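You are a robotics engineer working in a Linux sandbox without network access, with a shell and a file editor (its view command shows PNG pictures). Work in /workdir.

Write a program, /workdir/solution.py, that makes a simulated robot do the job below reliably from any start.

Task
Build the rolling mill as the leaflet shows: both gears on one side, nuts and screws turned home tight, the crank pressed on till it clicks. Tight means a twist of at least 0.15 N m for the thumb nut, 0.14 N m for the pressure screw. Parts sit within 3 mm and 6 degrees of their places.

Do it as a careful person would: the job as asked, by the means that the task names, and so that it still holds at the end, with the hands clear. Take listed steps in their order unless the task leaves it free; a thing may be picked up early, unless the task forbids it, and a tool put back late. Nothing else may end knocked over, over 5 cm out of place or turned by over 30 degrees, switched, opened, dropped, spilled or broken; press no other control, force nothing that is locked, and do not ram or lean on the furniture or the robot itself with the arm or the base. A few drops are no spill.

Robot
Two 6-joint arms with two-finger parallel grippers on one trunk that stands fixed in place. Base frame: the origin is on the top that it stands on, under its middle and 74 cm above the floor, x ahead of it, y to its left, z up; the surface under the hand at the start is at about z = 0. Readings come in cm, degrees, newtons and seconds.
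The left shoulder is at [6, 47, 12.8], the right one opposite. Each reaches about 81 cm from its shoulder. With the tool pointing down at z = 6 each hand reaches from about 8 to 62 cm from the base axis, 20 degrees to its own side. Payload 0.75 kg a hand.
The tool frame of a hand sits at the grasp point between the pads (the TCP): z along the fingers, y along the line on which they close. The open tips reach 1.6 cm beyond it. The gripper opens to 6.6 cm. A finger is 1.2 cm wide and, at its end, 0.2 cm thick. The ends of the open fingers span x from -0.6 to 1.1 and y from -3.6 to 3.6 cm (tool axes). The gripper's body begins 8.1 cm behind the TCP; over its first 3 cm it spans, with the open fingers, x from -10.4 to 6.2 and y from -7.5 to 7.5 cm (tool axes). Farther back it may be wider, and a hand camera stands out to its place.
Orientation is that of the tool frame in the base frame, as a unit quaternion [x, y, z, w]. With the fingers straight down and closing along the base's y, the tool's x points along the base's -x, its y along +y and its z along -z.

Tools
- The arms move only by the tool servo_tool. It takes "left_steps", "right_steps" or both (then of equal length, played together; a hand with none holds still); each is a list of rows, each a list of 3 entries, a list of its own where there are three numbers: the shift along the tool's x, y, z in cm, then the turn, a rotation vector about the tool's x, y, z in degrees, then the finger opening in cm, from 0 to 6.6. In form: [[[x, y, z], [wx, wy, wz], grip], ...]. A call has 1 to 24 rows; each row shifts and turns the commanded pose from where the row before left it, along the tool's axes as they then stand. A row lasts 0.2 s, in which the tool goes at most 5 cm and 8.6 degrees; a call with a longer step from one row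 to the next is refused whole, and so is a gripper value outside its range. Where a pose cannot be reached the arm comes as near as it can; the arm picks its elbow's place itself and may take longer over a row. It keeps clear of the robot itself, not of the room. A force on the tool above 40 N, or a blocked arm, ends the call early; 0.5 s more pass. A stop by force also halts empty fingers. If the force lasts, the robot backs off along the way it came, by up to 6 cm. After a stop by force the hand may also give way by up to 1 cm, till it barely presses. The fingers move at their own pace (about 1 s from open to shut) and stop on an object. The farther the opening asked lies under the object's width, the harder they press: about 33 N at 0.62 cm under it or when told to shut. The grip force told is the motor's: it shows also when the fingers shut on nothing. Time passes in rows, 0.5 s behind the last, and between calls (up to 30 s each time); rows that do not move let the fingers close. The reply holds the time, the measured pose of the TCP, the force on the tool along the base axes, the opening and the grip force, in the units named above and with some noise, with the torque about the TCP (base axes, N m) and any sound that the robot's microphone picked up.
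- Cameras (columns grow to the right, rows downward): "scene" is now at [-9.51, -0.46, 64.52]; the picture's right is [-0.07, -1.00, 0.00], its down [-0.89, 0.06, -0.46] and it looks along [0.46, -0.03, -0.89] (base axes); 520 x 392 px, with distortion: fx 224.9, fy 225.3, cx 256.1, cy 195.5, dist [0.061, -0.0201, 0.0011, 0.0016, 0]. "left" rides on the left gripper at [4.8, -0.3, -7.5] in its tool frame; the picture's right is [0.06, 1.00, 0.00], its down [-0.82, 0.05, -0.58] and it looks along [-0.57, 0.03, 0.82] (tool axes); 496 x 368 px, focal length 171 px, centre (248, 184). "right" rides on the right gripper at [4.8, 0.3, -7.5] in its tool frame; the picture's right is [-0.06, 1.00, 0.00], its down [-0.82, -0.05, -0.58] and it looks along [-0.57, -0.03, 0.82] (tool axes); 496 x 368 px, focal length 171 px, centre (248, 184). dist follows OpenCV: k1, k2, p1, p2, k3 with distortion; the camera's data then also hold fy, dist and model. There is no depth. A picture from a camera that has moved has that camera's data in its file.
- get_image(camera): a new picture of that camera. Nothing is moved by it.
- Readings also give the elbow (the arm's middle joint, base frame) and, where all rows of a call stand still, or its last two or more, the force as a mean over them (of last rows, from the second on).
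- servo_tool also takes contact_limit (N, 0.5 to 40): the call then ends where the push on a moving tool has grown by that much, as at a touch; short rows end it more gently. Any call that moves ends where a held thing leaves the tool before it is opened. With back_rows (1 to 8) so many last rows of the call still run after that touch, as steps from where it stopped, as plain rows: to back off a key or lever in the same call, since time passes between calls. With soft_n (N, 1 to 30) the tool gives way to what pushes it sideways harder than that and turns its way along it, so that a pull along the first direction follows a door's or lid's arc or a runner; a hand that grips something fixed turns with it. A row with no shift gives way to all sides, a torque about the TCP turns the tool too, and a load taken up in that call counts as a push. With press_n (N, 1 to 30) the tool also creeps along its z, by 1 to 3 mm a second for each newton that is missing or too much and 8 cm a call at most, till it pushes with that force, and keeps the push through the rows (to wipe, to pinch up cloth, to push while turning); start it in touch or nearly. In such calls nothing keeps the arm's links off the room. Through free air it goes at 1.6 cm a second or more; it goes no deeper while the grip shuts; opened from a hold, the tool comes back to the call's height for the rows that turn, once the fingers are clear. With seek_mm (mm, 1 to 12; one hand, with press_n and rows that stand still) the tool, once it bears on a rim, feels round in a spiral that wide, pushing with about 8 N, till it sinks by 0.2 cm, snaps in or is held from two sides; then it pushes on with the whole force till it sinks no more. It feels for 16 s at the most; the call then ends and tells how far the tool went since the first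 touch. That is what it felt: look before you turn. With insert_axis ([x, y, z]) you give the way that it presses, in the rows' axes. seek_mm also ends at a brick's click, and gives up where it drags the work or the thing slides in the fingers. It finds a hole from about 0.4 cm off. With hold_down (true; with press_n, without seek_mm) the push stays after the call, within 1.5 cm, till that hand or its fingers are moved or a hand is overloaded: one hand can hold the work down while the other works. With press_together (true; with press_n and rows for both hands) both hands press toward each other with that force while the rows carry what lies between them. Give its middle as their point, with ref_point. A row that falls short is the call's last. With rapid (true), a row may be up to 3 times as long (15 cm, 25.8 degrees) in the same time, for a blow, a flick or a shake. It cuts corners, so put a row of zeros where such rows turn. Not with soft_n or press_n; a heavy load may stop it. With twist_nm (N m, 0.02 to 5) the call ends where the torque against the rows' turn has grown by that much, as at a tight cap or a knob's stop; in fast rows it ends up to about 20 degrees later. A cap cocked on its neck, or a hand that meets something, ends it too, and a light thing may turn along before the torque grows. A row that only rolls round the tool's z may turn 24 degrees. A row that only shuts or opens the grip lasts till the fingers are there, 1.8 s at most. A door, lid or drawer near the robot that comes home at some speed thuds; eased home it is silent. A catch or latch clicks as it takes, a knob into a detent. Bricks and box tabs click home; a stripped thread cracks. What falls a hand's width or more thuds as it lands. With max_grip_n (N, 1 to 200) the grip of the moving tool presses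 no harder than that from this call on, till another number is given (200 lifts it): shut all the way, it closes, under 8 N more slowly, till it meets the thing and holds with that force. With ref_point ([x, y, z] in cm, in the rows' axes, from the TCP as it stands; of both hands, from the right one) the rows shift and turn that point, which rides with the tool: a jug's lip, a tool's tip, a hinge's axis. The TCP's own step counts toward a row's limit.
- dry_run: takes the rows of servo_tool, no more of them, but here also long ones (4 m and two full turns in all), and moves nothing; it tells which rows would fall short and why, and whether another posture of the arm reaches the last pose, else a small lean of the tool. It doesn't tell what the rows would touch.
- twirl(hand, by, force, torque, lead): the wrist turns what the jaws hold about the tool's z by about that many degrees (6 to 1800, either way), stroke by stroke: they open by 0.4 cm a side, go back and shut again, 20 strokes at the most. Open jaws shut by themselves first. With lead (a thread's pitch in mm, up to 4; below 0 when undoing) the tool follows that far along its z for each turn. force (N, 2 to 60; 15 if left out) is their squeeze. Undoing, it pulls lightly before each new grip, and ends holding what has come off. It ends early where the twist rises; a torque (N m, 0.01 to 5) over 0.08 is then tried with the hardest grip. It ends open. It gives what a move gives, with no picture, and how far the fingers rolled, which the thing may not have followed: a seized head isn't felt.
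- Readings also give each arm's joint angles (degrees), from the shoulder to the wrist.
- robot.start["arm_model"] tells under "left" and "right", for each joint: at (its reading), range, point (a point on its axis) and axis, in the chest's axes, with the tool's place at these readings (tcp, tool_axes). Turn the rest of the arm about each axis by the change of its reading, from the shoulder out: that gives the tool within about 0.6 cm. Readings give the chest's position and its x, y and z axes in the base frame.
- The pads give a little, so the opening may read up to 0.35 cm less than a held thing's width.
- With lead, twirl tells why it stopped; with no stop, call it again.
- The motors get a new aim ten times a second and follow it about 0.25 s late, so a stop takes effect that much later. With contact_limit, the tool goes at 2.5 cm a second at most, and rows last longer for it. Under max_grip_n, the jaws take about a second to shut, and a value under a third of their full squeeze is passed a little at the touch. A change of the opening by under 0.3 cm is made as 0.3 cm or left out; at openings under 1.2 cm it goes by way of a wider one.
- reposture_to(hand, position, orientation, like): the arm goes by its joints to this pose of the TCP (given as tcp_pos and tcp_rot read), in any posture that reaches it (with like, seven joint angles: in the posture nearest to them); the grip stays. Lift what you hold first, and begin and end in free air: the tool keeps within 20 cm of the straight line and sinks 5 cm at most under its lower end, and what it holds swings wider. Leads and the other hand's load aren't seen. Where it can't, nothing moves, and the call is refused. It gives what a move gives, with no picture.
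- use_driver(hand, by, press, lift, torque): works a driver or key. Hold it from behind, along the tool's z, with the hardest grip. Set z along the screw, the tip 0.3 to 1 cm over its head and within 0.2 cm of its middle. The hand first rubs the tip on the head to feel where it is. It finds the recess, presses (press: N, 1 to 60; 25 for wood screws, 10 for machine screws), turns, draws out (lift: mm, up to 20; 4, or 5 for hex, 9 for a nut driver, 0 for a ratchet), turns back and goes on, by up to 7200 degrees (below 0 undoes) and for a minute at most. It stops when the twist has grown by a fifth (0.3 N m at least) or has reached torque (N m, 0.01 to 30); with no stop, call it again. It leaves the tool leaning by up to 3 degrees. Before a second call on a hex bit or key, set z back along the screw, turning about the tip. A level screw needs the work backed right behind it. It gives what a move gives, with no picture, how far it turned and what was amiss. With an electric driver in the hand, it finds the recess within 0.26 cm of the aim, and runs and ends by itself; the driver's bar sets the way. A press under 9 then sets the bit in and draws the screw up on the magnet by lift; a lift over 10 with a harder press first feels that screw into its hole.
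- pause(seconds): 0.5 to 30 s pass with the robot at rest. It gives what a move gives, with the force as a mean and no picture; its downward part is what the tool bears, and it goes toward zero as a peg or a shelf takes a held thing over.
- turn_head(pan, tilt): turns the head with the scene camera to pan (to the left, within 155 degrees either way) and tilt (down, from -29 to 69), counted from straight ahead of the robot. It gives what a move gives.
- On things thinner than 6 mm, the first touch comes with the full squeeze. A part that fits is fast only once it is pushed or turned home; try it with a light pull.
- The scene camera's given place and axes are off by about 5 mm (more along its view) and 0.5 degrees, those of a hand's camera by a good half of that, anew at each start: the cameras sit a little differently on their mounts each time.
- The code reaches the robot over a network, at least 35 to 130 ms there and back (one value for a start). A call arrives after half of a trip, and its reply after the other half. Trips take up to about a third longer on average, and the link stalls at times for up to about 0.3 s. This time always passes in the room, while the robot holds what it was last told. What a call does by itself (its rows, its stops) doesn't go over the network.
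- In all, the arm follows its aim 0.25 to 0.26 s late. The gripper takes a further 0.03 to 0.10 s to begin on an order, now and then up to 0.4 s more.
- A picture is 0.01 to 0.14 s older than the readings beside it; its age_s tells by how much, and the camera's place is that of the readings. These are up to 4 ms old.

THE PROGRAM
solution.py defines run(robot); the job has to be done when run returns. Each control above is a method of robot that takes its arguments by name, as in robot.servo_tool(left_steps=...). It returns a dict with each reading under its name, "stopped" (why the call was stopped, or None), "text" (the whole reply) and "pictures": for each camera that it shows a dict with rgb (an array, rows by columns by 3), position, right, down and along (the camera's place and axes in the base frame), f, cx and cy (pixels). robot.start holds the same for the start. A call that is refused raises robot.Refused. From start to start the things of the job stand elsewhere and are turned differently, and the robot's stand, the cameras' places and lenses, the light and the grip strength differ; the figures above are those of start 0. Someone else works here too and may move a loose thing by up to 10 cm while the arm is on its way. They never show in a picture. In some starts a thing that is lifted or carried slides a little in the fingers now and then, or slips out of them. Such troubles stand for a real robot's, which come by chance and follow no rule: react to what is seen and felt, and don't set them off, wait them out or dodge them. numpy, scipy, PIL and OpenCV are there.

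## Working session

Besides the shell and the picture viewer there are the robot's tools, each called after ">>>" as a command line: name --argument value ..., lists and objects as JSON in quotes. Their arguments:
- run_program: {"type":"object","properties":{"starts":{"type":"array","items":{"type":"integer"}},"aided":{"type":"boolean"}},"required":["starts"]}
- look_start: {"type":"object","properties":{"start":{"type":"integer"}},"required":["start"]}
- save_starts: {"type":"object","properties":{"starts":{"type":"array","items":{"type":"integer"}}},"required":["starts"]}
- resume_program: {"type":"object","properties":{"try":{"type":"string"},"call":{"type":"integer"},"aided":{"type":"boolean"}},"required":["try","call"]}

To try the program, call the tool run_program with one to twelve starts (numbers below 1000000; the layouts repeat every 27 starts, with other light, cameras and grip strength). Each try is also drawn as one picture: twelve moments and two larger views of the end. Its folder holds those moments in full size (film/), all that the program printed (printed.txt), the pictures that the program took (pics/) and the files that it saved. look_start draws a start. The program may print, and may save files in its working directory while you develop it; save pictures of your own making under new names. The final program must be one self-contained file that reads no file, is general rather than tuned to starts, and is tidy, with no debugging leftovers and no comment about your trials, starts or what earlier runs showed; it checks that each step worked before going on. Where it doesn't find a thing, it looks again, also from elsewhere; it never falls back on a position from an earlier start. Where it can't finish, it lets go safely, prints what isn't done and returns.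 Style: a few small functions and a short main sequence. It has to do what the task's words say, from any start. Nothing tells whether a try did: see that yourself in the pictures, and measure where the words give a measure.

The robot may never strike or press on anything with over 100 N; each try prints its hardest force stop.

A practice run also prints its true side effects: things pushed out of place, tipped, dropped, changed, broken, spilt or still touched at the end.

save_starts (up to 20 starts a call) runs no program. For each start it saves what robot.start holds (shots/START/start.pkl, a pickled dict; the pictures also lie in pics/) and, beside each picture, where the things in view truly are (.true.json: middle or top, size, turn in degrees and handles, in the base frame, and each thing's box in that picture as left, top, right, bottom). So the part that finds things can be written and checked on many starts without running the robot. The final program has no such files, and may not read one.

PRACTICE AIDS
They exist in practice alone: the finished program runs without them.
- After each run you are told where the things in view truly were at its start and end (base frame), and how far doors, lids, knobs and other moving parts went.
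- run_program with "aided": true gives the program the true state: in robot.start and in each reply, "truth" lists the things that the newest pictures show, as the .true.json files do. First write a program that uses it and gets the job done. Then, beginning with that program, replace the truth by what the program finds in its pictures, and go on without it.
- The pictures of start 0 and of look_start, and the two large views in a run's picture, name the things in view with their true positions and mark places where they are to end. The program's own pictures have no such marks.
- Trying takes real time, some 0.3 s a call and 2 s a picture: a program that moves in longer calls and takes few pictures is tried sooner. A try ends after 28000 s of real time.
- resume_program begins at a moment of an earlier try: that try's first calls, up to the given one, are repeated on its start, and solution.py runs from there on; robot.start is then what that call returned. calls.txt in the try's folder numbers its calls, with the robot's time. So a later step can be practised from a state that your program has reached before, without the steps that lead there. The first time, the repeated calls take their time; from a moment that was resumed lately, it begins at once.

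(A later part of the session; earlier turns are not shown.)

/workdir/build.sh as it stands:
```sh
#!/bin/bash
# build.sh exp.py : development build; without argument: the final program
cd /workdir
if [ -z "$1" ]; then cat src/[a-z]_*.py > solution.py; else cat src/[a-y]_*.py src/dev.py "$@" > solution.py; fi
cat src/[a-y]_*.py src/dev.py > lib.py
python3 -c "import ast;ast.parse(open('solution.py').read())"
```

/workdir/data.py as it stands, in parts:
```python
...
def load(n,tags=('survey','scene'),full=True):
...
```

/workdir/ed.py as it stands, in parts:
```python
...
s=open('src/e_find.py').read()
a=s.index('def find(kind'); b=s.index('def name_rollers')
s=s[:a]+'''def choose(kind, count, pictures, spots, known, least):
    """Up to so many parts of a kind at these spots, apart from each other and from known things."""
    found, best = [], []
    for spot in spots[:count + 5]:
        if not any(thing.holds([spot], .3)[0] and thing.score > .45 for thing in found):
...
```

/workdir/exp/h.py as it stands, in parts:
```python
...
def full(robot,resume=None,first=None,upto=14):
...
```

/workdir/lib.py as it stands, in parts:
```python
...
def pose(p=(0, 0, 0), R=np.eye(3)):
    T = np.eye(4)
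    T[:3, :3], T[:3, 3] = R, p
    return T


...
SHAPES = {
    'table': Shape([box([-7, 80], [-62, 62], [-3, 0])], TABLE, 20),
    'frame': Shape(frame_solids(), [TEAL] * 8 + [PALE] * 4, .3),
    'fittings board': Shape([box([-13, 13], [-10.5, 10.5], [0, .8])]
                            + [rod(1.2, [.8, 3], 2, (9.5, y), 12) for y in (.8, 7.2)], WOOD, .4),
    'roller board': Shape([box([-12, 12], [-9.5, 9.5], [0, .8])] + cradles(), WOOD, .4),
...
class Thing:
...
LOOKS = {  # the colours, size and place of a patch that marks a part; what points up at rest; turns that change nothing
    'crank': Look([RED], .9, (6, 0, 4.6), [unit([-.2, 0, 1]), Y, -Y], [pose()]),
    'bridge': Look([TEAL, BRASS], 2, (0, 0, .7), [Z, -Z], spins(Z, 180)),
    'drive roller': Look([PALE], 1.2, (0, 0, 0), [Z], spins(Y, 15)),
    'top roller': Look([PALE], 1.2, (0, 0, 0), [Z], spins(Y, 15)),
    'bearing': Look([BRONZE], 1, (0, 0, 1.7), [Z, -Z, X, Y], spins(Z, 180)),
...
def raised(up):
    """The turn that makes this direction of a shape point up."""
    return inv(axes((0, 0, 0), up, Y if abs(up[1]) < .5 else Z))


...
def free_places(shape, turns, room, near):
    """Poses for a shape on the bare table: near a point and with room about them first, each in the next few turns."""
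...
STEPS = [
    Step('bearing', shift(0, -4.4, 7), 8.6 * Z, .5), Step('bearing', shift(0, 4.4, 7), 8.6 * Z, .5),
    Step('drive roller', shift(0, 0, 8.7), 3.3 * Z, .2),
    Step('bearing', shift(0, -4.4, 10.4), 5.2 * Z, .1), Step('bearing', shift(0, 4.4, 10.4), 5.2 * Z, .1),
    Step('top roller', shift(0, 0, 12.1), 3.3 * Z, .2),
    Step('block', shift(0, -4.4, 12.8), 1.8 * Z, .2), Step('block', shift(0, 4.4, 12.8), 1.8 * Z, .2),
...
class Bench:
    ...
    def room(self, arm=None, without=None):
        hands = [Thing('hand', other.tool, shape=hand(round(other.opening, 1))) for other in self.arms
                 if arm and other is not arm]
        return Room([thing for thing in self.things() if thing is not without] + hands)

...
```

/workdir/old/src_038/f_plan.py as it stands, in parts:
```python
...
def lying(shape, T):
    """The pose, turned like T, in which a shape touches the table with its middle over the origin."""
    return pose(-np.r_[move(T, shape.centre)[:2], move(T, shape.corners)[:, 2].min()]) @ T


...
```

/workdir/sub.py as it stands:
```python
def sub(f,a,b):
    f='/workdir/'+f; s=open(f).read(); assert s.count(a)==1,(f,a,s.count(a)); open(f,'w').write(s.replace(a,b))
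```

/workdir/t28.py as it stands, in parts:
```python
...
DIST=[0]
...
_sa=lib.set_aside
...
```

```bash
cd /workdir; cat src/g_bench.py src/h_skills.py
```

```text
# ---------------------------------------------------------------- the bench

Step = namedtuple('Step', 'kind place out rest')  # in the frame's axes; a part is let go `rest` along its way out
STEPS = [
    Step('bearing', shift(0, -4.4, 7), 8.6 * Z, .5), Step('bearing', shift(0, 4.4, 7), 8.6 * Z, .5),
    Step('drive roller', shift(0, 0, 8.7), 3.3 * Z, .2),
    Step('bearing', shift(0, -4.4, 10.4), 5.2 * Z, .1), Step('bearing', shift(0, 4.4, 10.4), 5.2 * Z, .1),
    Step('top roller', shift(0, 0, 12.1), 3.3 * Z, .2),
    Step('block', shift(0, -4.4, 12.8), 1.8 * Z, .2), Step('block', shift(0, 4.4, 12.8), 1.8 * Z, .2),
    Step('bridge', shift(0, 0, 15.6), 2.2 * Z, 0),
    Step('nut', shift(2.6, -4.4, 17), .8 * Z, .5), Step('nut', shift(-2.6, 4.4, 17), .8 * Z, .5),
    Step('screw', shift(0, -4.4, 15), 2.4 * Z, .7), Step('screw', shift(0, 4.4, 15), 2.4 * Z, .7),
    Step('crank', shift(0, -6.2, 8.65) @ turn(x=90) @ turn(z=-90), -1.5 * Y, .1),
]
SURVEY_VIEWS = [(9, 6, 0), (9, -6, 0), (0, -6, 0), (0, 6, 0), (-9, 2, 0), (-10, -6, 0), (-7, -6, 90), (-5, 4, 70),
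                (0, 0, -170), (5, 5, -90), (5, -6, -90)]
FRAME_VIEWS = [(4.5, 22, 17, 100, 0), (0, 17, 13, 90, 10), (0, 14, 22, 60, 10), (0, 4.4, 22.5, 0, 0),
               (0, 4.4, 22, 90, 0), (0, 4.4, 22, 160, 0)]


class Bench:
    """The arms and what is known of the table: the big things, the loose parts and the steps that are done."""

    def __init__(self, robot):
        self.robot, self.loose, self.done, self.last_seen = robot, [], [], {}
        self.arms = [Arm(robot, side, self.last_seen) for side in ('left', 'right')]
        self.fixtures = {kind: Thing(kind, pose()) for kind in ('table', 'robot')}

    @property
    def frame(self):
        return self.fixtures['frame']

    def built(self):
        return [Thing(step.kind, self.frame.T @ step.place) for step in self.done]

    def things(self):
        return [*self.fixtures.values(), *self.built(), *self.loose]

    def room(self, arm=None, without=None):
        hands = [Thing('hand', other.tool, shape=hand(round(other.opening, 1))) for other in self.arms
                 if arm and other is not arm]
        return Room([thing for thing in self.things() if thing is not without] + hands)

    def arm_near(self, point):
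        return min(self.arms, key=lambda arm: norm(arm.shoulder - point))

    # Getting about.

    def travel(self, arm, goal):
        for _ in range(3):
            way = plan_way(arm, self.room(arm), goal, max(arm.opening, arm.grip), arm.load)
            if all(arm.go(T, step=2 if arm.load else 3) for T in way):
                return
        raise Trouble(f'something stops the {arm.side} arm')

    def park(self, arm):
        place = down(27, arm.sign * 32, 24, -arm.sign * 40)
        if norm(arm.tool[:3, 3] - place[:3, 3]) > 4:
            self.travel(arm, place)

    def take_turn(self, arm):
        for other in self.arms:
            if other is not arm and abs(other.tool[1, 3]) < 30:
                self.park(other)

    def views(self, arm, poses):
        """Pictures from those of the tool poses that the arm can get to."""
        self.take_turn(arm)
        for T in poses:
            if self.room(arm).arm_gap(arm, arm.joints_for(T), arm.grip) > 1:
                self.travel(arm, T)
                yield arm.look()

    # Looking.

    def overview(self):
        """Finds the big things with the scene camera, whose place the robot's own base plates tell."""
        picture = Picture(self.robot.get_image(camera='scene')['pictures']['scene'])
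        base = fit([picture], SHAPES['robot'], pose(), (.5, .5, .5, .008, .008, .008), (5, 4, 3, 2, 1.5, 1, 1), pivot=pose())
        picture.T = inv(base.T) @ picture.T
        picture.read_colours(picture.wood_tone())
        for kind in FIXTURES:
            old = self.fixtures.get(kind)
            still = score([picture], old.shape, fit([picture], old.shape, old.T, STILL)) if old else 0
            if not old or still < old.score - .15:
                seen = find_fixture(kind, picture)
                self.fixtures[kind] = seen if seen.score > still + .05 or not old else old

    def frame_views(self, arm):
        return [self.frame.T @ down(x, arm.sign * y, z, -arm.sign * heading, lean) for x, y, z, heading, lean in FRAME_VIEWS]

    def calibrate(self, arm):
        """Learns where the hand truly is from pictures of the frame."""
        arm.find_mount()
        frame = self.frame
        for picture in self.views(arm, self.frame_views(arm)):
            seen = refind(frame, [picture], [3 / (1 + len(arm.sightings))] * 3)
            if seen.match > .45:
                arm.calibrate(picture.q, frame.T @ inv(seen.T) @ picture.T, frame.centre)
        if len(arm.sightings) < 3:
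            raise Trouble(f'the {arm.side} hand does not find the frame')

    def parts(self, kind):
        return [thing for thing in self.loose if thing.kind == kind]

    def missing(self, kind):
        return [step.kind for step in STEPS[len(self.done):]].count(kind) - len(self.parts(kind))

    def survey(self, points):
        """Looks round these points, forgets the parts that are gone and finds those that are missing."""
        pictures = []
        for point in points:
            arm = self.arm_near(point)
            arm.grip = OPEN
            for x, y, heading in SURVEY_VIEWS:
                poses = [down(point[0] + x, point[1] - arm.sign * y, z, -arm.sign * heading) for z in (12, 17, 25)]
                pictures += islice(self.views(arm, poses), 1)
        self.loose = [thing for thing in self.loose if not is_gone(thing, pictures)]
        for kind in LOOKS:
            if 'roller' in kind and self.missing('drive roller') and self.missing('top roller'):
                self.loose += name_rollers(find('top roller', 2, pictures, self.things()), pictures)
            elif self.missing(kind):
                self.loose += find(kind, self.missing(kind), pictures, self.things())

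    def search(self, kind):
        """Gives the loose parts of a kind. If none is known, looks farther and farther from where one was last."""
        boards = [thing.centre for name, thing in self.fixtures.items() if 'board' in name]
        elsewhere = [np.array([x, y, 0]) for x in (31, 12) for y in (-26, -8, 8, 26)]
        last = self.last_seen.get(kind, self.fixtures['fittings board'].centre)
        for k, point in enumerate([last] + sorted(boards + elsewhere, key=lambda p: norm(p - last))):
            if not self.parts(kind):
                self.survey([point])
            if not self.parts(kind) and k == 0:
                pictures = [picture for arm in self.arms for picture in self.views(arm, self.frame_views(arm))]
                self.loose += find_astray(kind, self.frame.T @ STEPS[len(self.done)].place, pictures, self.things())
        if not self.parts(kind):
            raise Trouble(f'no {kind} is to be seen')
        return self.parts(kind)

    def examine(self, arm, thing):
        """Measures a loose part anew from close by. Gives the pictures."""
        x, y, z = thing.centre + Z * (5.5 + thing.shape.radius)
        poses = [down(x, y, z + up, -arm.sign * heading, lean) @ shift(x=back)
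                 for up, lean, back in ((-1, 0, 4), (0, 0, 0), (2, 25, 0), (2, -25, 4), (6, 25, 0), (12, 25, 0))
                 for heading in (0, 90, -90, 170, 45, -45, 135, -135)]
        arm.grip, self.last_seen[thing.kind] = OPEN, thing.centre
        pictures = list(islice(self.views(arm, poses), 3))
        seen = identify(thing.kind, pictures, move(thing.T, LOOKS[thing.kind].mark), thing.T)
        if seen.score < .25:
            self.loose.remove(thing)
            raise Trouble(f'the {thing.kind} is not where it was')
        thing.T, thing.score = seen.T, seen.score
        return pictures


# ---------------------------------------------------------------- handling parts

SEARCH = [(0, 0), (0, 0), (.11, 0), (-.11, 0), (0, .08), (0, -.08), (.22, 0), (-.22, 0), (.35, 0), (-.35, 0)]


def close_in(arm, tool):
    """Brings the open fingers to a pose and shuts them. Gives their opening."""
    for back, step in ((3, 1.5), (1.5, 1), (0, .7)):
        arm.go(tool @ shift(z=-back), step=step)
    arm.set_grip(0, max_grip_n=200)
    return arm.opening


def pick(bench, carry, thing, pictures):
    """Takes a loose part, after a last look at it from just before the fingers."""
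    arm, grip, alike = carry.arm, carry.grip, inv(thing.T) @ carry.start.T
    bench.take_turn(arm)
    arm.grip = min(carry.start.opening, OPEN)
    bench.travel(arm, carry.start.T @ grip.G @ shift(z=-5))
    picture = arm.look()
    thing.T = fit([picture] * 3 + pictures, thing.shape, thing.T, (.2, .2, .1, 1e-4, 1e-4, .02), (3, 2, 1.5, 1)).T
    bench.loose.remove(thing)
    if contrast([picture], thing.shape, thing.T) < .2:
        raise Trouble(f'the {thing.kind} is not where it was')
    tool = thing.T @ alike @ grip.G
    close_in(arm, tool)
    arm.load, arm.width = Thing(thing.kind, squared(inv(arm.tool) @ thing.T @ alike, grip)), grip.width
    if not arm.holds(grip.width):
        let_go(arm, carry.start.opening)
        raise Trouble(f'the fingers miss the {thing.kind}')
    arm.go(shift(z=1.5) @ tool, step=.6, learn=0)
    arm.go(shift(z=4) @ tool, step=1)
    measure_load(arm, arm.look())


def squared(G, grip):
    """The pose G of a part in the hand, after the pads have centred and squared it."""
    d = untwist(pose(-PAD) @ G @ grip.G @ pose(PAD)) * [1, 0, 1, 0, 1, 0]
    return pose(PAD) @ twist(d) @ pose(-PAD) @ inv(grip.G)


def measure_load(arm, picture):
    """Finds how the part lies in the fingers, and tells whether it shows so. It counts as slid only on clear evidence."""
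    load, pads = arm.load, picture.tool @ pose(PAD)
    T = picture.tool @ load.T
    sway = .03 if load.kind in ('screw', 'crank') else 1e-4
    same = fit([picture], load.shape, T, (.1, .1, .05, sway, sway, sway), (3, 2, 1.5, 1), pivot=pads)
    slides = [*RNG.normal(0, (.3, .4, 7), (24, 3)), *RNG.normal(0, (.3, .4, 30), (24 * (same.match < .4), 3))]
    slides = [pads @ shift(x, 0, z) @ turn(y=a) @ inv(pads) @ T for x, z, a in slides]
    slid = max((fit([picture], load.shape, S, (.4, .1, .4, sway, .1, sway), (6, 4, 3, 2, 1.5, 1), pivot=pads)
                for S in slides), key=lambda f: f.match + f.evidence)
    best = slid if slid.match + slid.evidence > same.match + same.evidence + .2 else same
    load.T = inv(picture.tool) @ best.T
    return best.match + best.evidence > .5


def let_go(arm, opening, back=5):
    tool = arm.tool
    arm.set_grip(opening)
    arm.load = None
    arm.go(tool @ shift(z=-2), step=.7, learn=0)
    arm.go(tool @ shift(z=-back), step=1.5)


def put_down(bench, arm, T):
    bench.travel(arm, shift(z=3) @ T @ inv(arm.load.T))
    measure_load(arm, arm.look())
    thing, tool = Thing(arm.load.kind, T), T @ inv(arm.load.T)
    arm.go(shift(z=1.2) @ tool, step=1)
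    arm.go(shift(z=-.2) @ tool, step=.4, learn=0)
    bench.loose.append(thing)
    let_go(arm, arm.width + 1.4)
    return thing


def set_aside(bench, arm):
    """Lowers what the hand holds onto a free spot of the table, tilted as it is."""
    room, load = bench.room(arm), arm.load
    turns = [turn(z=yaw) @ pose(R=(arm.tool @ load.T)[:3, :3]) for yaw in (0, 45, -45, 90, -90)]
    for T in free_places(load.shape, turns, room, [29, 8 * arm.sign, 0]):
        tool = shift(z=.3) @ T @ inv(load.T)
        if Site(load.kind, T, 3 * Z, room).clearance(arm, tool, arm.opening + 1.4) > .1:
            bench.travel(arm, shift(z=4) @ tool)
            arm.go(tool, step=.6, learn=0, contact_limit=20)
            bench.loose.append(Thing(load.kind, T))
            return let_go(arm, arm.opening + 1.4)
    raise Trouble(f'there is no room for the {load.kind}')


def source_site(bench, part):
    return Site(part.kind, part.T, 3 * Z, bench.room(without=part), spares=(1.4, .7), least=-.15)


def clear_out(bench, part):
    """Takes a part that offers no proper grip in any way that the fingers fit round it, and lays it in the open."""
    site, corners, ways = source_site(bench, part), move(part.T, part.shape.corners), []
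    middle = np.r_[part.centre[:2], corners[:, 2].min() + 1.2]
    for arm, heading, lean in product(bench.arms, range(0, 360, 10), range(-40, 41, 10)):
        across = (corners - middle) @ down(0, 0, 0, heading)[:3, 1]
        tool = down(*middle, heading, lean) @ shift(y=(across.min() + across.max()) / 2) @ pose(-PAD)
        opening = min(np.ptp(across) + .8, OPEN)
        gap = min(site.clearance(arm, tool, opening), Room([part]).gap(hand(round(opening, 1)), tool), .35)
        ways.append((gap - (lean / 100) ** 2 - opening / 10, gap, arm, tool, opening))
    _, gap, arm, tool, opening = max(ways, key=lambda way: way[0])
    if gap < site.least:
        raise Trouble(f'no hand can get at the {part.kind}')
    bench.take_turn(arm)
    arm.grip = opening
    bench.travel(arm, tool @ shift(z=-5))
    bench.loose.remove(part)
    arm.width = close_in(arm, tool) + .1
    if arm.width < .5:
        raise Trouble(f'the fingers miss the {part.kind}')
    arm.load = Thing(part.kind, inv(tool) @ part.T)
    arm.go(shift(z=4) @ tool, step=.7, learn=0)
    set_aside(bench, arm)


def goal_site(bench, step):
    way, crank = bench.frame.T[:3, :3] @ unit(step.out), step.kind == 'crank'
    site = Site(step.kind, pose(way * step.rest) @ bench.frame.T @ step.place, way * (norm(step.out) - step.rest + 2),
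                bench.room(), spares=[.8], care=2, alike=crank and spins(Z, 10))
    if crank:  # only a grip on its hub can press it on straight
        site.costs[[move(grip.G, PAD)[0] > 1 for grip in grips('crank')]] = np.inf
    return site


def fetch(bench, step):
    """Gets a part into a hand that can take it to its place, if need be by way of stopovers. Gives the last carry."""
    goal, parts = goal_site(bench, step), []
    for _ in range(6):
        parts = parts or bench.search(step.kind)
        carries = {part: plan_carry(bench.arms, source_site(bench, part), goal, 4) for part in parts}
        part = min(parts, key=lambda p: (carries[p].cost, norm(p.centre - goal.T[:3, 3]) - 20 * p.T[2, 2]))
        pictures = bench.examine(carries[part].arm or bench.arm_near(part.centre), part)
        source = source_site(bench, part)
        direct = plan_carry(bench.arms, source, goal, 60)
        stopover = plan_stopover(bench.arms, source, goal, direct.cost - 1.5) if direct.cost > 3 else Carry(0)
        if stopover.arm:
            pick(bench, stopover, part, pictures)
            parts = [put_down(bench, stopover.arm, stopover.end.T)]
        elif direct.arm:
            pick(bench, direct, part, pictures)
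            return direct
        else:
            clear_out(bench, part)
            parts = []
    raise Trouble(f'no hand can bring the {step.kind} to its place')


def sight(bench, arm, step, picture):
    """Measures how the part lies in the fingers. Gives the picture and where the frame stands as this hand sees it."""
    frame = Thing('bridged frame' if step.kind in ('nut', 'screw', 'crank') else 'frame', bench.frame.T)
    others = bench.built()
    if arm.load:
        if not measure_load(arm, picture):
            raise Trouble(f'the {step.kind} has slid in the fingers')
        others.append(Thing(arm.load.kind, picture.tool @ arm.load.T))
    same = fit([picture], frame.shape, frame.T, (.15, .15, .05, .003, .003, .01), others=others, pivot=frame.T @ shift(z=15))
    moved = refind(frame, [picture], (1, 1, 0), spread=LEVEL, others=others)
    if moved.match > max(same.match + .2, .55) and moved.evidence > same.evidence:
        bench.frame.T, same = moved.T, moved
    if same.match < .4:
        raise Trouble('the frame is not where it was')
    return picture, same.T


def insert(bench, step, carry):
    """Leads the held part into its place. Where it lands on a rim, it is lifted and aimed anew."""
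    arm, entry, frame = carry.arm, norm(step.out), bench.frame.T
    place = step.place @ inv(goal_site(bench, step).T) @ carry.end.T
    miss = np.zeros(3)

    def tool(height):
        return frame @ pose(unit(step.out) * height + miss) @ place @ inv(arm.load.T)

    def height():
        return ((inv(frame) @ arm.tool @ arm.load.T)[:3, 3] - place[:3, 3]) @ unit(step.out)

    room, above = bench.room(), [tool(entry + h) for h in range(2, 7)]
    bench.travel(arm, max(above, key=lambda T: min(1, room.arm_gap(arm, arm.joints_for(T), arm.width, arm.load))))
    for aside in SEARCH:
        miss = axes((0, 0, 0), step.out, frame[:3, :3].T @ arm.tool[:3, 1])[:3, :2] @ aside
        arm.go(tool(entry + 1), step=1)
        _, frame = sight(bench, arm, step, arm.look())
        if np.degrees(norm(untwist(carry.grip.G @ arm.load.T)[3:])) > 6:
            raise Trouble(f'the {step.kind} has turned in the fingers')
        arm.aim_at(tool(entry + .25), -frame[:3, :3] @ unit(step.out))
        for depth in (.15, .8):
            arm.go(tool(entry - depth), step=.4, learn=0)
        if entry - height() > min(.35, (entry - step.rest) / 2):
            break
        arm.go(tool(entry + .9), step=1, learn=0)
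        if height() < entry + .1:  # the thread has caught it
            break
    else:
        raise Trouble(f'the {step.kind} does not go in')
    for h in np.arange(step.rest - .1, entry - .8, 2)[::-1]:
        arm.go(tool(h), step=.7, learn=0, contact_limit=20)
        if height() > h + .8:
            arm.go(tool(entry + 1), step=1, learn=0)
            raise Trouble(f'the {step.kind} sticks')
    return tool(0)
```

```bash
cd /workdir; cat src/i_fasten.py src/y_main.py src/z_run.py; echo ------; cat src/dev.py exp/h.py exp/full.py; echo -----; cat t28.py; cat exp/e18.py
```

```text
# ---------------------------------------------------------------- checking and fastening

def seat(bench, step, sights):
    """How far out of its place a part stands in these sights, and how clearly it shows."""
    frame, shape, out = bench.frame, SHAPES[step.kind], unit(step.out)
    for picture, seen in sights:
        picture.T = frame.T @ inv(seen) @ picture.T
    pictures, along = [picture for picture, _ in sights], frame.T @ axes(step.place[:3, 3], out, X)
    sway, tries = (.2, 40) if step.kind == 'crank' else (1e-4, 1)
    guesses = [frame.T @ pose(out * h) @ step.place @ twist(np.r_[0, 0, 0, RNG.normal(0, sway, 3)])
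               for h in np.arange(0, norm(step.out), .4) for _ in range(tries)]
    T, _ = best_pose(pictures, shape, guesses, np.zeros((1, 3)), 22, spread=(.05, .05, .3, sway, sway, sway),
                     others=[frame] + bench.built()[:-1], pivot=along)
    return (inv(along) @ T)[2, 3], contrast(pictures, shape, T)


def inspect(bench, step):
    """Looks at a place from the side and from above. Tells whether the part is in it."""
    arm = bench.arm_near((bench.frame.T @ step.place)[:3, 3])
    arm.grip = OPEN
    sights = [sight(bench, arm, step, picture) for picture in bench.views(arm, bench.frame_views(arm)[1:4])]
    height, clearness = seat(bench, step, sights)
    return clearness > .25 and height < (1.4 if step.kind == 'crank' else step.rest + .35)


KNOBS = {'nut': (2.2, 2.35), 'screw': (3., 6.5)}  # the knob's width and the tool's height over the part's place


def regrip(bench, arm, step, roll, offset=(0, 0, 0)):
    """Opens, rolls the wrist back and shuts on the knob. Gives the part's height."""
    width, up = KNOBS[step.kind]
    arm.set_grip(width + 1.6)
    arm.roll(roll - np.degrees(arm.goal[5]))
    picture, frame = sight(bench, arm, step, arm.look())
    tool = axes(move(frame @ step.place, up * Z), -Z, arm.tool[:3, 1]) @ pose(offset)
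    if norm(arm.offset(tool) * [1, 1, .6]) > .15:
        arm.aim_at(tool, -Z, .07)
    arm.set_grip(0, max_grip_n=200)
    if not arm.holds(width):
        raise Trouble(f'the {step.kind} is not between the fingers')
    return seat(bench, step, [(picture, frame)])[0]


def snug(bench, arm, step):
    """A short stroke with the knob deep in the pads. Gives the highest twist."""
    across = bench.frame.T @ down(*step.place[:3, 3], heading=12)
    regrip(bench, arm, step, np.degrees(arm.joints_for(across)[5]), (-PAD[0], 0, .35))
    slack, highest = arm.twist(), 0
    for _ in range(10):
        if highest < .32:
            arm.roll(2.5)
            highest = max(highest, arm.twist() - slack)
    return highest


def screw_home(bench, step):
    """Turns a nut or screw down, stroke by stroke, and pulls it tight."""
    (width, up), place = KNOBS[step.kind], (bench.frame.T @ step.place)[:3, 3]
    arm = bench.arm_near(place)
    arm.grip = width + 1.6
    bench.take_turn(arm)
    bench.travel(arm, down(*place + (up + 3) * Z, -arm.sign * 60))
    for _ in range(12):
        height = regrip(bench, arm, step, -165)
        if not arm.roll(330, 14, twist_nm=.15) and height < .35:
            break
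    else:
        raise Trouble(f'the {step.kind} does not come home')
    twists = [snug(bench, arm, step)]
    while len(twists) < 3 and twists[-1] < .28:
        twists.append(snug(bench, arm, step))
    let_go(arm, width + 1.6)
    if twists[-1] < .18:
        raise Trouble(f'the {step.kind} is not tight')


def set_fingertips(bench, arm, point, way):
    """Brings the shut fingertips up to a point, leaning so as to push along `way`. Gives that pose."""
    poses = [axes(point - .45 * way, slope * way - Z, side * np.cross(way, Z)) @ pose(-TIP)
             for slope in (.7, 1, .5) for side in (1, -1)]
    room = bench.room(arm)
    tool = max(poses, key=lambda T: min(1.5, room.arm_gap(arm, arm.joints_for(pose(-2 * way) @ T), 0)))
    arm.grip = 0
    bench.travel(arm, pose(-3 * way) @ tool)
    arm.go(pose(-1.5 * way) @ tool, step=.7)
    arm.go(pose(-.6 * way) @ tool, step=.4)
    return tool


def press_home(bench, holder, home):
    """One hand presses the crank on while the other backs the gear at the shaft's far end. Tells whether it clicks."""
    backer, way = next(arm for arm in bench.arms if arm is not holder), bench.frame.T[:3, 1]
    ways = {backer: -way, holder: way}
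    tools = {backer: set_fingertips(bench, backer, move(bench.frame.T, (0, 7.3, 8.65)), -way), holder: home}
    leads = {backer: .6 * way, holder: 0 * way}
    for _ in range(70):
        arm = backer if backer.offset(tools[backer]) @ way > 0 else holder
        astray = np.cross(way, np.cross(arm.offset(tools[arm]), way))
        leads[arm] += .15 * ways[arm] - np.clip(.5 * astray, -.15, .15)
        stopped = not arm.go(pose(leads[arm]) @ tools[arm], learn=0)
        backer.note(arm.reply)
        clicked = any(sound in arm.reply['text'] for sound in ('snap', 'click'))
        if clicked or stopped or way @ holder.reply[holder.side + '_force'] < -37:
            break
    for share, back in ((.5, 0), (0, .4)):
        for arm in (holder, backer):
            arm.go(pose(share * leads[arm] - back * ways[arm]) @ tools[arm], step=.7, learn=0)
    for arm in [backer] if clicked else bench.arms:
        arm.go(pose(-3 * ways[arm]) @ tools[arm], step=.7, learn=0)
    return clicked


# ---------------------------------------------------------------- the job

def clear_hands(bench):
    """Lays down whatever the hands hold and takes them out of the way."""
    for arm in bench.arms:
        if arm.load:
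            set_aside(bench, arm)
        elif arm.grip < arm.opening - .3:
            let_go(arm, arm.opening + 1.2)
    for arm in sorted(bench.arms, key=lambda arm: -arm.tool[2, 3]):
        bench.park(arm)


def prepare(bench, again):
    clear_hands(bench)
    bench.overview()
    for arm in bench.arms:
        bench.calibrate(arm)
    bench.survey([thing.centre for kind, thing in bench.fixtures.items() if 'board' in kind])


def assemble(bench, again, number):
    step, before, after = STEPS[number], STEPS[:number], STEPS[:number + 1]
    bench.done = after
    if not (again and inspect(bench, step)):
        bench.done = before
        carry = fetch(bench, step)
        insert(bench, step, carry)
        let_go(carry.arm, carry.arm.width + .8)
        bench.done = after
        if not inspect(bench, step):
            raise Trouble(f'the {step.kind} is not in its place')
    if step.kind in KNOBS:
        screw_home(bench, step)


def fit_crank(bench, again):
    """A loose crank slides off its shaft, so it stays in the hand till it has clicked."""
    if len(bench.done) < len(STEPS):
        carry = fetch(bench, STEPS[-1])
        if not press_home(bench, carry.arm, insert(bench, STEPS[-1], carry)):
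            raise Trouble('the crank does not click')
        bench.done = STEPS
        let_go(carry.arm, carry.arm.width + .8, back=2)


def persist(bench, action, *details):
    """Tries something several times. In between, the hands are cleared and the table is looked over anew."""
    for attempt in range(8):
        try:
            if attempt:
                clear_hands(bench)
                bench.overview()
            return action(bench, attempt > 0, *details)
        except (Trouble, bench.robot.Refused) as trouble:
            print('Hitch:', trouble)
    raise Trouble('too many hitches')


def run(robot):
    bench = Bench(robot)
    try:
        persist(bench, prepare)
        for number in range(len(STEPS) - 1):
            persist(bench, assemble, number)
        persist(bench, fit_crank)
        print('The mill is built.')
    except Trouble:
        print('Not done:', ', '.join(step.kind for step in STEPS[len(bench.done):]))
    try:
        persist(bench, lambda bench, again: clear_hands(bench))
    except Trouble:
        print('Not done: the hands are not parked')
------

# ================================================================ development helpers
import pickle, time, os
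np.set_printoptions(suppress=True, linewidth=200, precision=2)
def show(T):
    d=untwist(T); return np.r_[d[:3],np.degrees(d[3:])].round(2)
def draw(pic,items=(),scale=3,crop=None,gamma=0.7,others=()):
    im=(255*(pic.rgb[:,:,::-1]/255.)**gamma).astype(np.uint8); im=cv2.resize(im,None,fx=scale,fy=scale,interpolation=cv2.INTER_CUBIC); U=[]
    for i,(shape,T) in enumerate(items):
        shape=SHAPES[shape] if isinstance(shape,str) else shape
        _,uv,n,rim=pic.outline(shape,T,others); U.append(uv)
        for u in uv: cv2.circle(im,tuple(np.round(((u+.5)*scale-.5)*16).astype(int)),10,[(0,0,255),(0,255,0),(255,0,255),(255,255,0)][i%4],-1,cv2.LINE_AA,4)
    if crop is True:
        U=U[0]; lo,hi=(U.min(0),U.max(0)) if len(U) else (np.zeros(2),np.ones(2)*50)
        crop=np.r_[lo-20,hi+20].clip(0)
    if crop is not None:
        c=(np.array(crop)*scale).astype(int); im=im[c[1]:c[3],c[0]:c[2]]
    return cv2.rotate(im,cv2.ROTATE_180) if not pic.dist.any() else im
def tile(ims,out,cols=4,size=400,tall=None):
    R=[]; tall=tall or size
    for im in ims:
        s=min(size/im.shape[1],tall/im.shape[0]); x=cv2.resize(im,None,fx=s,fy=s,interpolation=cv2.INTER_AREA)[:tall,:size]; t=np.zeros((tall,size,3),np.uint8); t[:x.shape[0],:x.shape[1]]=x; R.append(t)
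    while len(R)%cols: R.append(np.zeros((tall,size,3),np.uint8))
    cv2.imwrite(out,np.vstack([np.hstack(R[i:i+cols]) for i in range(0,len(R),cols)]))
def save_arms(name,*arms,**extra):
    pickle.dump(([{k:v for k,v in a.__dict__.items() if k not in('robot','reply')} for a in arms],extra),open(name,'wb'))
def load_arms(name,robot):
    states,extra=pickle.load(open(name,'rb')); arms=[]
    for s in states:
        a=Arm.__new__(Arm); a.__dict__.update(s); a.robot=robot; arms.append(a)
    return arms,extra
class Counter:
    def __init__(s,robot): s.r=robot; s.n=0; s.start=robot.start; s.Refused=robot.Refused; s.truth=robot.start.get('truth')
    def __getattr__(s,name):
        f=getattr(s.r,name)
        def g(**k):
            s.n+=1; r=f(**k)
            if r.get('truth'): s.truth=r['truth']
            return r
        return g
def said(r):
    return ' | '.join(l for l in r['text'].split('\n') if not l.startswith(('left_','right_','chest','head pan','t:')) and 'joints allow' not in l)[:600]
F0=shift(17.5,2,0)
def save_bench(name,b,**extra):
    th=lambda t:t and (t.kind,t.T,t.score)
    arms=[{k:(th(v) if k=='load' else v) for k,v in a.__dict__.items() if k not in('robot','reply')} for a in b.arms]
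    rest={k:v for k,v in b.__dict__.items() if k not in('robot','arms','fixtures','loose','done')}
    pickle.dump(dict(arms=arms,fixtures=[th(t) for t in b.fixtures.values()],loose=[th(t) for t in b.loose],done=len(b.done),rest=rest,extra=extra),open(name,'wb'))
def load_bench(name,robot=None):
    s=pickle.load(open(name,'rb')); b=Bench.__new__(Bench); b.robot=robot; b.arms=[]
    for d in s['arms']:
        a=Arm.__new__(Arm); a.__dict__.update(d); a.robot=robot; a.load=a.load and Thing(*a.load); b.arms.append(a)
        if robot: a.note(robot.start)
    b.fixtures={t[0]:Thing(*t) for t in s['fixtures']}; b.loose=[Thing(*t) for t in s['loose']]; b.done=STEPS[:s['done']]; b.__dict__.update(s['rest']); b.extra=s['extra']
    b.__dict__.setdefault('last_seen',{})
    for a in b.arms: a.last_seen=b.last_seen
    return b
# ---- harness: logging wrappers
LOG=[]; STATE={}
def now(): return f"[{STATE['robot'].n} t{STATE['robot'].t:.0f} cpu{time.process_time():.0f}]"
class Spy(Counter):
    t=0
    def __getattr__(s,name):
        f=getattr(s.r,name)
        def g(**k):
            s.n+=1; r=f(**k); s.t=r.get('t',s.t)
            if r.get('truth'): s.truth=r['truth']
            x=said(r) if name!='get_image' else ''
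            if r.get('stopped') or any(w in x for w in('sound','heard','short','click','thud','crack','snap')): print('   !',now(),name,r.get('stopped'),x[:330])
            return r
        return g
def wrap(owner,name,before=None,after=None):
    f=owner[name] if isinstance(owner,dict) else getattr(owner,name)
    def g(*a,**k):
        if before: before(*a,**k)
        try: r=f(*a,**k)
        except Trouble as e: print('   TROUBLE in',name,now(),e); raise
        if after: after(r,*a,**k)
        return r
    if isinstance(owner,dict): owner[name]=g
    else: setattr(owner,name,g)
G_=globals()
NAMES={'bearing':'bronze bearing','block':'pressure block','bridge':'mill bridge','nut':'thumb nut','screw':'pressure screw','crank':'mill crank','frame':'mill frame'}
def true_near(c,kind):
    L=STATE['robot'].truth or []; L=L['things'] if isinstance(L,dict) else L
    return min((t for t in L if t['name']==NAMES.get(kind,kind)),key=lambda t:norm(t['centre']-c),default=None)
def lean_(T): return angle(T[:3,2],-Z)
def note(items,tag): LOG[-1].setdefault('items',[]).extend([(k,np.array(T)) for k,T in items]); LOG[-1]['tag']=tag
def logpic(p,a):
    LOG.append(dict(n=STATE['robot'].n,side=a.side,jpg=cv2.imencode('.jpg',p.rgb,[1,97,cv2.IMWRITE_JPEG_SAMPLING_FACTOR,cv2.IMWRITE_JPEG_SAMPLING_FACTOR_444])[1],T=p.T,tool=p.tool,q=p.q,f=p.f,c=p.c,opening=a.opening,wood=a.wood,mount=a.mount,tag='',truth=STATE['robot'].truth,step=len(STATE['bench'].done) if 'bench' in STATE else -1))
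wrap(Arm,'look',after=logpic)
wrap(Arm,'aim_at',after=lambda r,a,T,*x:print('   aimed',now(),a.offset(T)))
wrap(Bench,'overview',after=lambda r,b:print('overview',now(),*[f'{k} {show(t.T)[[0,1,5]]} {t.score:.2f}' for k,t in b.fixtures.items() if k in FIXTURES]))
wrap(Bench,'calibrate',after=lambda r,b,a:print('calibrated',now(),a.side,len(a.sightings),np.degrees(a.errors[:6]).round(1),a.errors[6:9]))
wrap(Bench,'survey',after=lambda r,b,p:print('survey',now(),*[f'{t.kind[:3]}{t.centre.round(1)}{t.score:.2f}' for t in b.loose]))
def _ex(r,b,a,t): print('  examined',now(),a.side,t.kind,t.centre,'up',t.T[2,:3],round(t.score,2),len(r)); note([(t.kind,t.T)],'examine')
wrap(Bench,'examine',after=_ex)
def _pk(b,c,t,p): print('  pick',now(),c.arm.side,t.kind,'lean %.0f>%.0f cost %.1f'%(lean_(c.start.T@c.grip.G),lean_(c.end.T@c.grip.G),c.cost),'to',c.end.T[:3,3])
wrap(G_,'pick',before=_pk,after=lambda r,b,c,t,p:print('   picked',now(),c.arm.opening,'vs plan',show(c.grip.G@c.arm.load.T)))
def _ml0(a,p): STATE['G']=a.load.T.copy()
def _ml1(r,a,p):
    d=show(inv(STATE['G'])@a.load.T); note([(a.load.kind,p.tool@a.load.T)],'load')
    T=p.tool@a.load.T; t=true_near(move(T,a.load.shape.centre),a.load.kind)
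    print('   load',now(),'moved',d,'est',move(T,a.load.shape.centre),'tilt %.1f'%angle(T[:3,2],Z),*(['TRUE',t['centre'],t['tilt'],t['yaw']] if t else []))
wrap(G_,'measure_load',_ml0,_ml1)
def _sg(r,b,a,st,p):
    r=r[1]; STATE['F']=r; STATE['step']=st; note([('bridged frame' if st.kind in ('nut','screw','crank') else 'frame',r)],'sight')
    if a.load or r is b.frame.T: print('   sight',now(),'top',show(inv(F0@shift(z=15))@r@shift(z=15)),*(['FRAME MOVED',show(b.frame.T)] if r is b.frame.T else []))
wrap(G_,'sight',after=_sg)
wrap(G_,'let_go',before=lambda a,*x,**k:print('   let go',now(),a.load and show(inv(STATE.get('F',F0))@a.tool@a.load.T),a.reply[a.side+'_force']))
def _ho(r,b,st,S):
    T=STATE['best']; t=true_near(move(T,SHAPES[st.kind].centre),st.kind); note([(st.kind,T)],'seat')
    print('   seat',now(),st.kind,len(S),'h%.2f c%.2f'%r,t and (t['centre'],t['yaw'],t['tilt']))
wrap(G_,'best_pose',after=lambda r,*a,**k:STATE.update(best=r[0]))
wrap(G_,'seat',after=_ho)
wrap(G_,'snug',after=lambda r,b,a,st:print('   snug',now(),round(r,3),a.reply[a.side+'_grip_force']))
wrap(G_,'clear_out',before=lambda b,p:print('  clear out',now(),p.kind,p.centre))
wrap(G_,'close_in',after=lambda r,a,T:print('   closed',now(),r,'lean %.0f'%lean_(T),'off',a.offset(T)))
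wrap(G_,'set_aside',before=lambda b,a:print('  set aside',now(),a.side))
VERDICT=[]
def judge(r,b,st):
    fr=true_near(F0[:3,3],'frame'); F=shift(*fr['centre'][:2])@turn(z=(fr['yaw']+180)%180-90) if fr else F0
    c=move(F@st.place,SHAPES[st.kind].centre); t=true_near(c,st.kind); d=norm(t['centre']-c) if t else 99
    ok=d<(1.6 if st.kind=='crank' else 1. if st.kind in KNOBS else .5); print('   JUDGE %.2f'%d,r,'' if ok==r else 'WRONG')
    if ok!=r: VERDICT.append('(WRONG)')
wrap(G_,'inspect',after=judge)
_go=Arm.go
def go_(a,*p,**k):
    r=_go(a,*p,**k)
    if STATE.get('press') and k.get('learn')==0: 
        t=None
        if a.load and STATE.get('watch'): a.look(); t=true_near(a.tool[:3,3],'crank')
        print('     press',now(),a.side,show(inv(STATE['bench'].frame.T)@a.tool@a.load.T) if a.load else move(inv(STATE['bench'].frame.T)@a.tool,TIP),a.reply[a.side+'_force'],a.opening,*([t['centre'],t['yaw'],t['tilt']] if t else []))
    elif STATE.get('inserting') and k.get('learn')==0 and a.load:
        F=inv(STATE['F']@pose(STATE['step'].place[:3,3])); print('     push',now(),(F@p[-1]@a.load.T)[:3,3],(F@a.tool@a.load.T)[:3,3],a.reply[a.side+'_force'])
    return r
Arm.go=go_
wrap(G_,'insert',before=lambda *a:STATE.update(inserting=1),after=lambda *a:STATE.update(inserting=0))
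wrap(G_,'fetch',before=lambda *a:STATE.update(inserting=0))
wrap(G_,'set_fingertips',after=lambda r,b,a,*x:STATE.update(press=1))
def _as(r,b,again,k):
    st=STEPS[k]; STATE['press']=0
    f=true_near(F0[:3,3],'frame'); F=shift(*f['centre'][:2])@turn(z=(f['yaw']+180)%180-90) if f else F0
    c=move(F@st.place,SHAPES[st.kind].centre); t=true_near(c,st.kind); d=norm(t['centre']-c) if t else 99
    if k==13 and t: d=np.hypot(np.hypot(*(t['centre']-move(F,(0,0,8.65)))[::2])-3,t['centre'][1]-c[1]+.1)
    VERDICT.append(f"{st.kind[:2]}{'' if d<.35 else '!%.1f'%d}"); print('   TRUE',t and t['centre'],'off %.2f'%d,'frame',f and (f['centre'],f['yaw'],f['tilt'])); checkpoint(b)
    if d>.6 and STATE.get('strict',True): raise SystemExit
wrap(G_,'assemble',after=_as)
def _fc(r,b,again): b.robot.pause(seconds=3); b.arms[1].look(); _as(r,b,again,13)
wrap(G_,'fit_crank',after=_fc)
wrap(G_,'prepare',after=lambda r,b,a:checkpoint(b))
def _ch(b):
    if STATE['robot'].n>3: checkpoint(b,'trouble'); VERDICT.append('(h)'); STATE['inserting']=STATE['press']=0
    if VERDICT[-4:]==['(h)']*4: raise SystemExit
wrap(G_,'clear_hands',before=_ch)
def full(robot,resume=None,first=None,upto=14):
    import traceback,resource
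    b=start(robot,resume); b.__dict__.setdefault('last_seen',{})
    try:
        if not resume: persist(b,prepare)
        for k in range(len(b.done) if first is None else first,upto): persist(b,assemble,k) if k<13 else persist(b,fit_crank)
        for a in b.arms: b.park(a)
    except SystemExit: pass
    except Trouble as e: print('RESULT gave up',e)
    except Exception: traceback.print_exc(file=sys.stdout); checkpoint(b,'crash')
    finish(); print('RESULT',now(),*VERDICT,resource.getrusage(0).ru_maxrss//1024,'MB')
import sys,builtins
_out=open('log.txt','w')
def print(*a,**k):
    k.pop('flush',0); k.pop('file',0); builtins.print(*a,**k,file=_out,flush=True)
    if a and str(a[0]).startswith(('RESULT','Hitch')): builtins.print(*a,**k)
def start(robot,resume=None):
    robot=STATE['robot']=Spy(robot)
    if resume:
        b=load_bench('/workdir/runs/'+resume,robot); robot.n=b.extra['n']
    else: b=Bench(robot)
    STATE['bench']=b; return b
def checkpoint(b,name=None):
    n=STATE['robot'].n; save_bench(f'c{n}.pkl',b,n=n); print('== checkpoint',name or len(b.done),now(),flush=True)
def finish(): pickle.dump(LOG,open('log.pkl','wb'))
def run(robot): full(robot)
-----
# kinematic dry run of the whole pipeline
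from t25 import *
import lib, traceback
DIST=[0]
def follow(a,path,learn=1,**o):
    a.q=a.goal=a.aim=path[-1]; DIST[0]+=len(path)*.2+.6; return True
Arm.follow=follow
def set_grip(a,o,**k): a.grip=float(np.clip(o,0,6.6)); a.opening=a.grip if o else W[0]
W=[2]; Bench.survey=lambda b,p:None; Arm.holds=lambda a,w:True; Arm.set_grip=set_grip; Arm.look=lambda a:None; Arm.check_load=lambda a:None
lib.measure_load=lambda a,p:setattr(a,'opening',a.width); lib.sight=lambda b,a,s,p:(None,b.frame.T); lib.contrast=lambda *a:1; lib.fit=lambda P,s,T,*a,**k:Fit(T,1,1)
lib.identify=lambda kind,P,spot,T:Thing(kind,T,1)
_pick=lib.pick
def pick_(b,c,t,p):
    LINE.append(f'{c.arm.side[0].upper()}{lean(c.start.T@c.grip.G):.0f}>{lean(c.end.T@c.grip.G):.0f}:{c.cost:.1f}'+(f'v{len(p)}' if len(p)<3 else '')); c.arm.opening=c.start.opening; _pick(b,c,t,p)
lib.pick=pick_
_sa=lib.set_aside
def sa_(b,a):
    LINE.append(f'OUT{a.side[0]}{lean(a.tool):.0f}'); k=a.load.kind; _sa(b,a); b.loose.append(Thing(k,pose(b.last_seen[k])@lying(SHAPES[k],raised(LOOKS[k].ups[-1]))))
lib.set_aside=sa_
if __name__=='__main__':
  for n in eval(sys.argv[1]):
    b=bench_for(n); b.last_seen={}; LINE=[]; DIST[0]=0
    for st in STEPS[:int(sys.argv[2]) if len(sys.argv)>2 else 99]:
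        t1=time.time(); LINE.append('|'+st.kind[:2])
        try: c=lib.fetch(b,st); lib.insert(b,st,c); let_go(c.arm,c.arm.width+.8)
        except Trouble as e:
            fr=traceback.extract_tb(e.__traceback__); LINE.append(f'FAIL({e}; '+'>'.join(f'{f.name}' for f in fr[1:])+')'); save_bench(f'v/fail{n}_{len(b.done)}.pkl',b)
            for a in b.arms: a.load=None; a.q=a.goal=a.joints_for(down(27,a.sign*32,24,-a.sign*40))
            if b.missing(st.kind)==0: b.loose.remove(next(t for t in b.loose if t.kind==st.kind))
        b.done.append(st)
        if time.time()-t1>8: LINE.append(f'[{time.time()-t1:.0f}s]')
    print(n,*LINE,int(DIST[0]),flush=True)
def run(robot):
    STATE['watch']=1
    full(robot,resume='036_start7/c968.pkl')
```

```bash
cd /workdir; cat t25.py; cat sub.py; cat mon.sh; cat vw.py
```

```text
# offline planning test
from t17 import *
import lib
def bench_for(n):
    d=load(n,tags=(),full=False); b=Bench.__new__(Bench); b.arms=[d['L'],d['R']]; b.done=[]
    for a in b.arms: a.load=None; a.q=a.goal=a.joints_for(down(27,a.sign*32,24,-a.sign*40)); a.opening=a.grip=6.6
    b.fixtures={k:Thing(k,pose()) for k in('table','robot')}; b.fixtures['frame']=Thing('frame',F0); b.fixtures['leaflet']=Thing('leaflet',leaf(n,d))
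    for k,T,m,t in GT[n]:
        if 'board' in k: b.fixtures[k]=Thing(k,T)
    b.loose=[Thing(k,T,s) for k,T,s in pickle.load(open(f'v/found{n}.pkl','rb')) if 'roller' not in k]+[Thing(k,T) for k,T,m,t in GT[n] if 'roller' in k]
    return b
def lean(T): return angle(T[:3,2],-Z)
def jump(b,a,T):
    w=plan_way(a,b.room(a),T,a.grip,a.load); a.q=a.goal=a.joints_for(T); return len(w)
if __name__=='__main__':
  for n in eval(sys.argv[1]):
    b=bench_for(n); o=[]; t0=time.time()
    for st in STEPS:
        parts=[t for t in b.loose if t.kind==st.kind]; s=st.kind[:2]; t1=time.time()
        try:
            for i in range(4):
                part,c,direct=choose(b,st,parts); b.loose.remove(part); a=c.arm
                s+=f' {a.side[0].upper()}{lean(c.start.T@c.grip.G):.0f}>{lean(c.end.T@c.grip.G):.0f}:{c.cost:.1f}'
                if direct: break
                parts=[Thing(st.kind,c.end.T)]; b.loose+=parts; s+=f'@{c.end.T[0,3]:.0f},{c.end.T[1,3]:.0f}'
        except Trouble as e: s+=' FAIL'
        b.done.append(st); o.append(s+(f' [{time.time()-t1:.0f}s]' if time.time()-t1>5 else ''))
    print(n,' | '.join(o),flush=True)
def sub(f,a,b):
    f='/workdir/'+f; s=open(f).read(); assert s.count(a)==1,(f,a,s.count(a)); open(f,'w').write(s.replace(a,b))
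while true; do echo $(date +%T) $(free -m | sed -n 2p) $(ps aux | grep -c "[p]ython") $(uptime | sed 's/.*load/load/'); sleep 30; done
from lib import *
import sys
def pics(run):
    L=pickle.load(open(f'/workdir/runs/{run}/log.pkl','rb')); P=[]
    for e in L:
        p=Picture(dict(right=X,down=Y,along=Z,position=[0,0,0],rgb=cv2.imdecode(e['jpg'],1),f=e['f'][0],cx=e['c'][0]+.5,cy=e['c'][1]+.5))
        p.__dict__.update({k:e[k] for k in('T','tool','q','n','side','tag','step','wood','opening','mount')}); p.truth=e.get('truth'); p.items=e.get('items',[])
        cov=p.silhouette(fingers(e['opening']),p.T@inv(e['mount'])); cov[310:]=1
        p.free=cv2.erode(1-cov,np.ones((5,5),np.uint8),borderValue=0); P.append(p)
    return P
def colours(P):
    for p in P: p.read_colours(p.wood)
    return P
if __name__=='__main__':
    P=pics(sys.argv[1]); a,b=map(int,sys.argv[2:4]); mode=sys.argv[4] if len(sys.argv)>4 else 'crop'
    P=[p for p in P if a<=p.n<=b and (p.items or mode!='crop')][:12]; ims=[]
    for p in P:
        im=draw(p,p.items,4 if mode=='crop' else 2,True if mode=='crop' else None).copy(); s=im.shape[1]/400; cv2.putText(im,f'{p.n} {p.side} {p.tag}',(5,int(20*s)),0,.6*s,(255,255,255),max(1,int(s))); ims.append(im)
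    tile(ims,'/workdir/v/a.png',min(4 if mode=='crop' else 3,len(ims)),*((380,) if mode=='crop' else (496,368))); print([p.n for p in P])
```

```bash
cd /workdir; export OMP_NUM_THREADS=1 OPENBLAS_NUM_THREADS=1
python3 - <<'E'
from sub import sub
sub('t28.py',"lib.measure_load=lambda a,p:setattr(a,'opening',a.width);","lib.measure_load=lambda a,p:setattr(a,'opening',a.width) or True;")
sub('t28.py',"k=a.load.kind; _sa(b,a); b.loose.append(Thing(k,pose(b.last_seen[k])@lying(SHAPES[k],raised(LOOKS[k].ups[-1]))))","k=a.load.kind; _sa(b,a); t=b.loose[-1]; t.T=next(free_places(SHAPES[k],[raised(LOOKS[k].ups[-1])],b.room(without=t),t.centre))")
sub('t28.py',"b.last_seen={}; LINE=[]; DIST[0]=0","b.last_seen={}; LINE=[]; DIST[0]=0\n    for a in b.arms: a.last_seen=b.last_seen\n    if len(sys.argv)>3: k=int(sys.argv[3]); b.done=STEPS[:k]; b.loose=[t for t in b.loose if t.kind in [s.kind for s in STEPS[k:]]]")
sub('t28.py',"for st in STEPS[:int(sys.argv[2]) if len(sys.argv)>2 else 99]:","for st in STEPS[len(b.done):int(sys.argv[2]) if len(sys.argv)>2 else 99]:")
E
./build.sh exp/h.py exp/full.py
(timeout 550 python3 t28.py "range(0,27,2)" 99 13 > v/t28a.txt 2>&1 &) ; timeout 550 python3 t28.py "range(1,27,2)" 99 13 > v/t28b.txt 2>&1; sleep 5; cat v/t28a.txt v/t28b.txt
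```

```text
0 |cr R61>32:13.5 R29>51:6.1 [12s] 88
2 |cr R61>32:14.5 R39>41:6.7 [11s] 111
4 |cr R31>61:16.8 R29>51:8.8 [12s] 94
6 |cr R61>32:13.0 R39>41:5.0 [13s] 90
8 |cr OUTr0 L50>41:11.3 R39>41:5.2 [29s] 138
10 |cr R31>61:14.1 R29>51:6.4 [12s] 84
12 |cr R40>51:11.6 R49>30:5.4 [9s] 87
14 |cr R51>41:11.3 R39>41:4.9 [11s] 90
16 |cr R60>32:14.3 R39>41:6.7 [15s] 104
18 |cr R61>32:22.4 R1>1:5.1 R39>41:4.9 [17s] 139
20 |cr R50>41:11.5 R49>30:5.5 [10s] 110
22 |cr R61>32:15.4 R1>1:5.1 R39>41:5.0 [15s] 141
24 |cr R40>51:11.3 R39>41:5.2 [14s] 74
26 |cr R40>51:11.3 R39>41:5.4 [9s] 76
1 |cr R51>41:14.1 R1>1:5.0 R39>41:4.8 [20s] 113
3 |cr R41>51:12.6 R49>30:5.6 [14s] 88
5 |cr R41>51:13.0 R29>51:6.8 [13s] 77
7 |cr OUTr0 R30>61:12.2 R39>41:4.9 [24s] 107
9 |cr R51>41:13.1 R29>51:6.5 [16s] 90
11 |cr R40>51:12.3 R39>41:5.0 [11s] 75
13 |cr R31>61:13.3 R39>41:5.2 [10s] 82
15 |cr R61>32:20.6 R1>1:5.0 R39>41:4.9 [18s] 124
17 |cr R42>51:12.3 R49>30:5.8 [10s] 88
19 |cr R61>32:14.7 R9>9:5.1 R39>41:4.8 [16s] 145
21 |cr R30>61:12.6 R39>41:4.9 [11s] 82
23 |cr R61>32:21.2 R1>1:5.1 R39>41:5.0 [16s] 122
25 |cr R51>41:12.3 R49>30:5.9 [10s] 110
```

```bash
cd /workdir; ls runs/038_start10 runs/038_start18 | head -80; cat > exp/e19.py <<'E'
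def run(robot):
    STATE['watch']=1
    full(robot,resume='038_start10/c1018.pkl')
E
./build.sh exp/h.py exp/e19.py
```

```text
runs/038_start10:
c1018.pkl
c1075.pkl
c1124.pkl
c1211.pkl
c124.pkl
c1304.pkl
c196.pkl
c241.pkl
c284.pkl
c394.pkl
c437.pkl
c480.pkl
c556.pkl
c627.pkl
c724.pkl
c75.pkl
c831.pkl
c917.pkl
calls.txt
film
film.png
log.pkl
log.txt
pics
printed.txt
solution.py

runs/038_start18:
c1135.pkl
c118.pkl
c1258.pkl
c1282.pkl
c1398.pkl
c1499.pkl
c1667.pkl
c197.pkl
c241.pkl
c282.pkl
c367.pkl
c412.pkl
c458.pkl
c541.pkl
c579.pkl
c703.pkl
c75.pkl
c768.pkl
c941.pkl
calls.txt
film
film.png
log.pkl
log.txt
pics
printed.txt
solution.py
```

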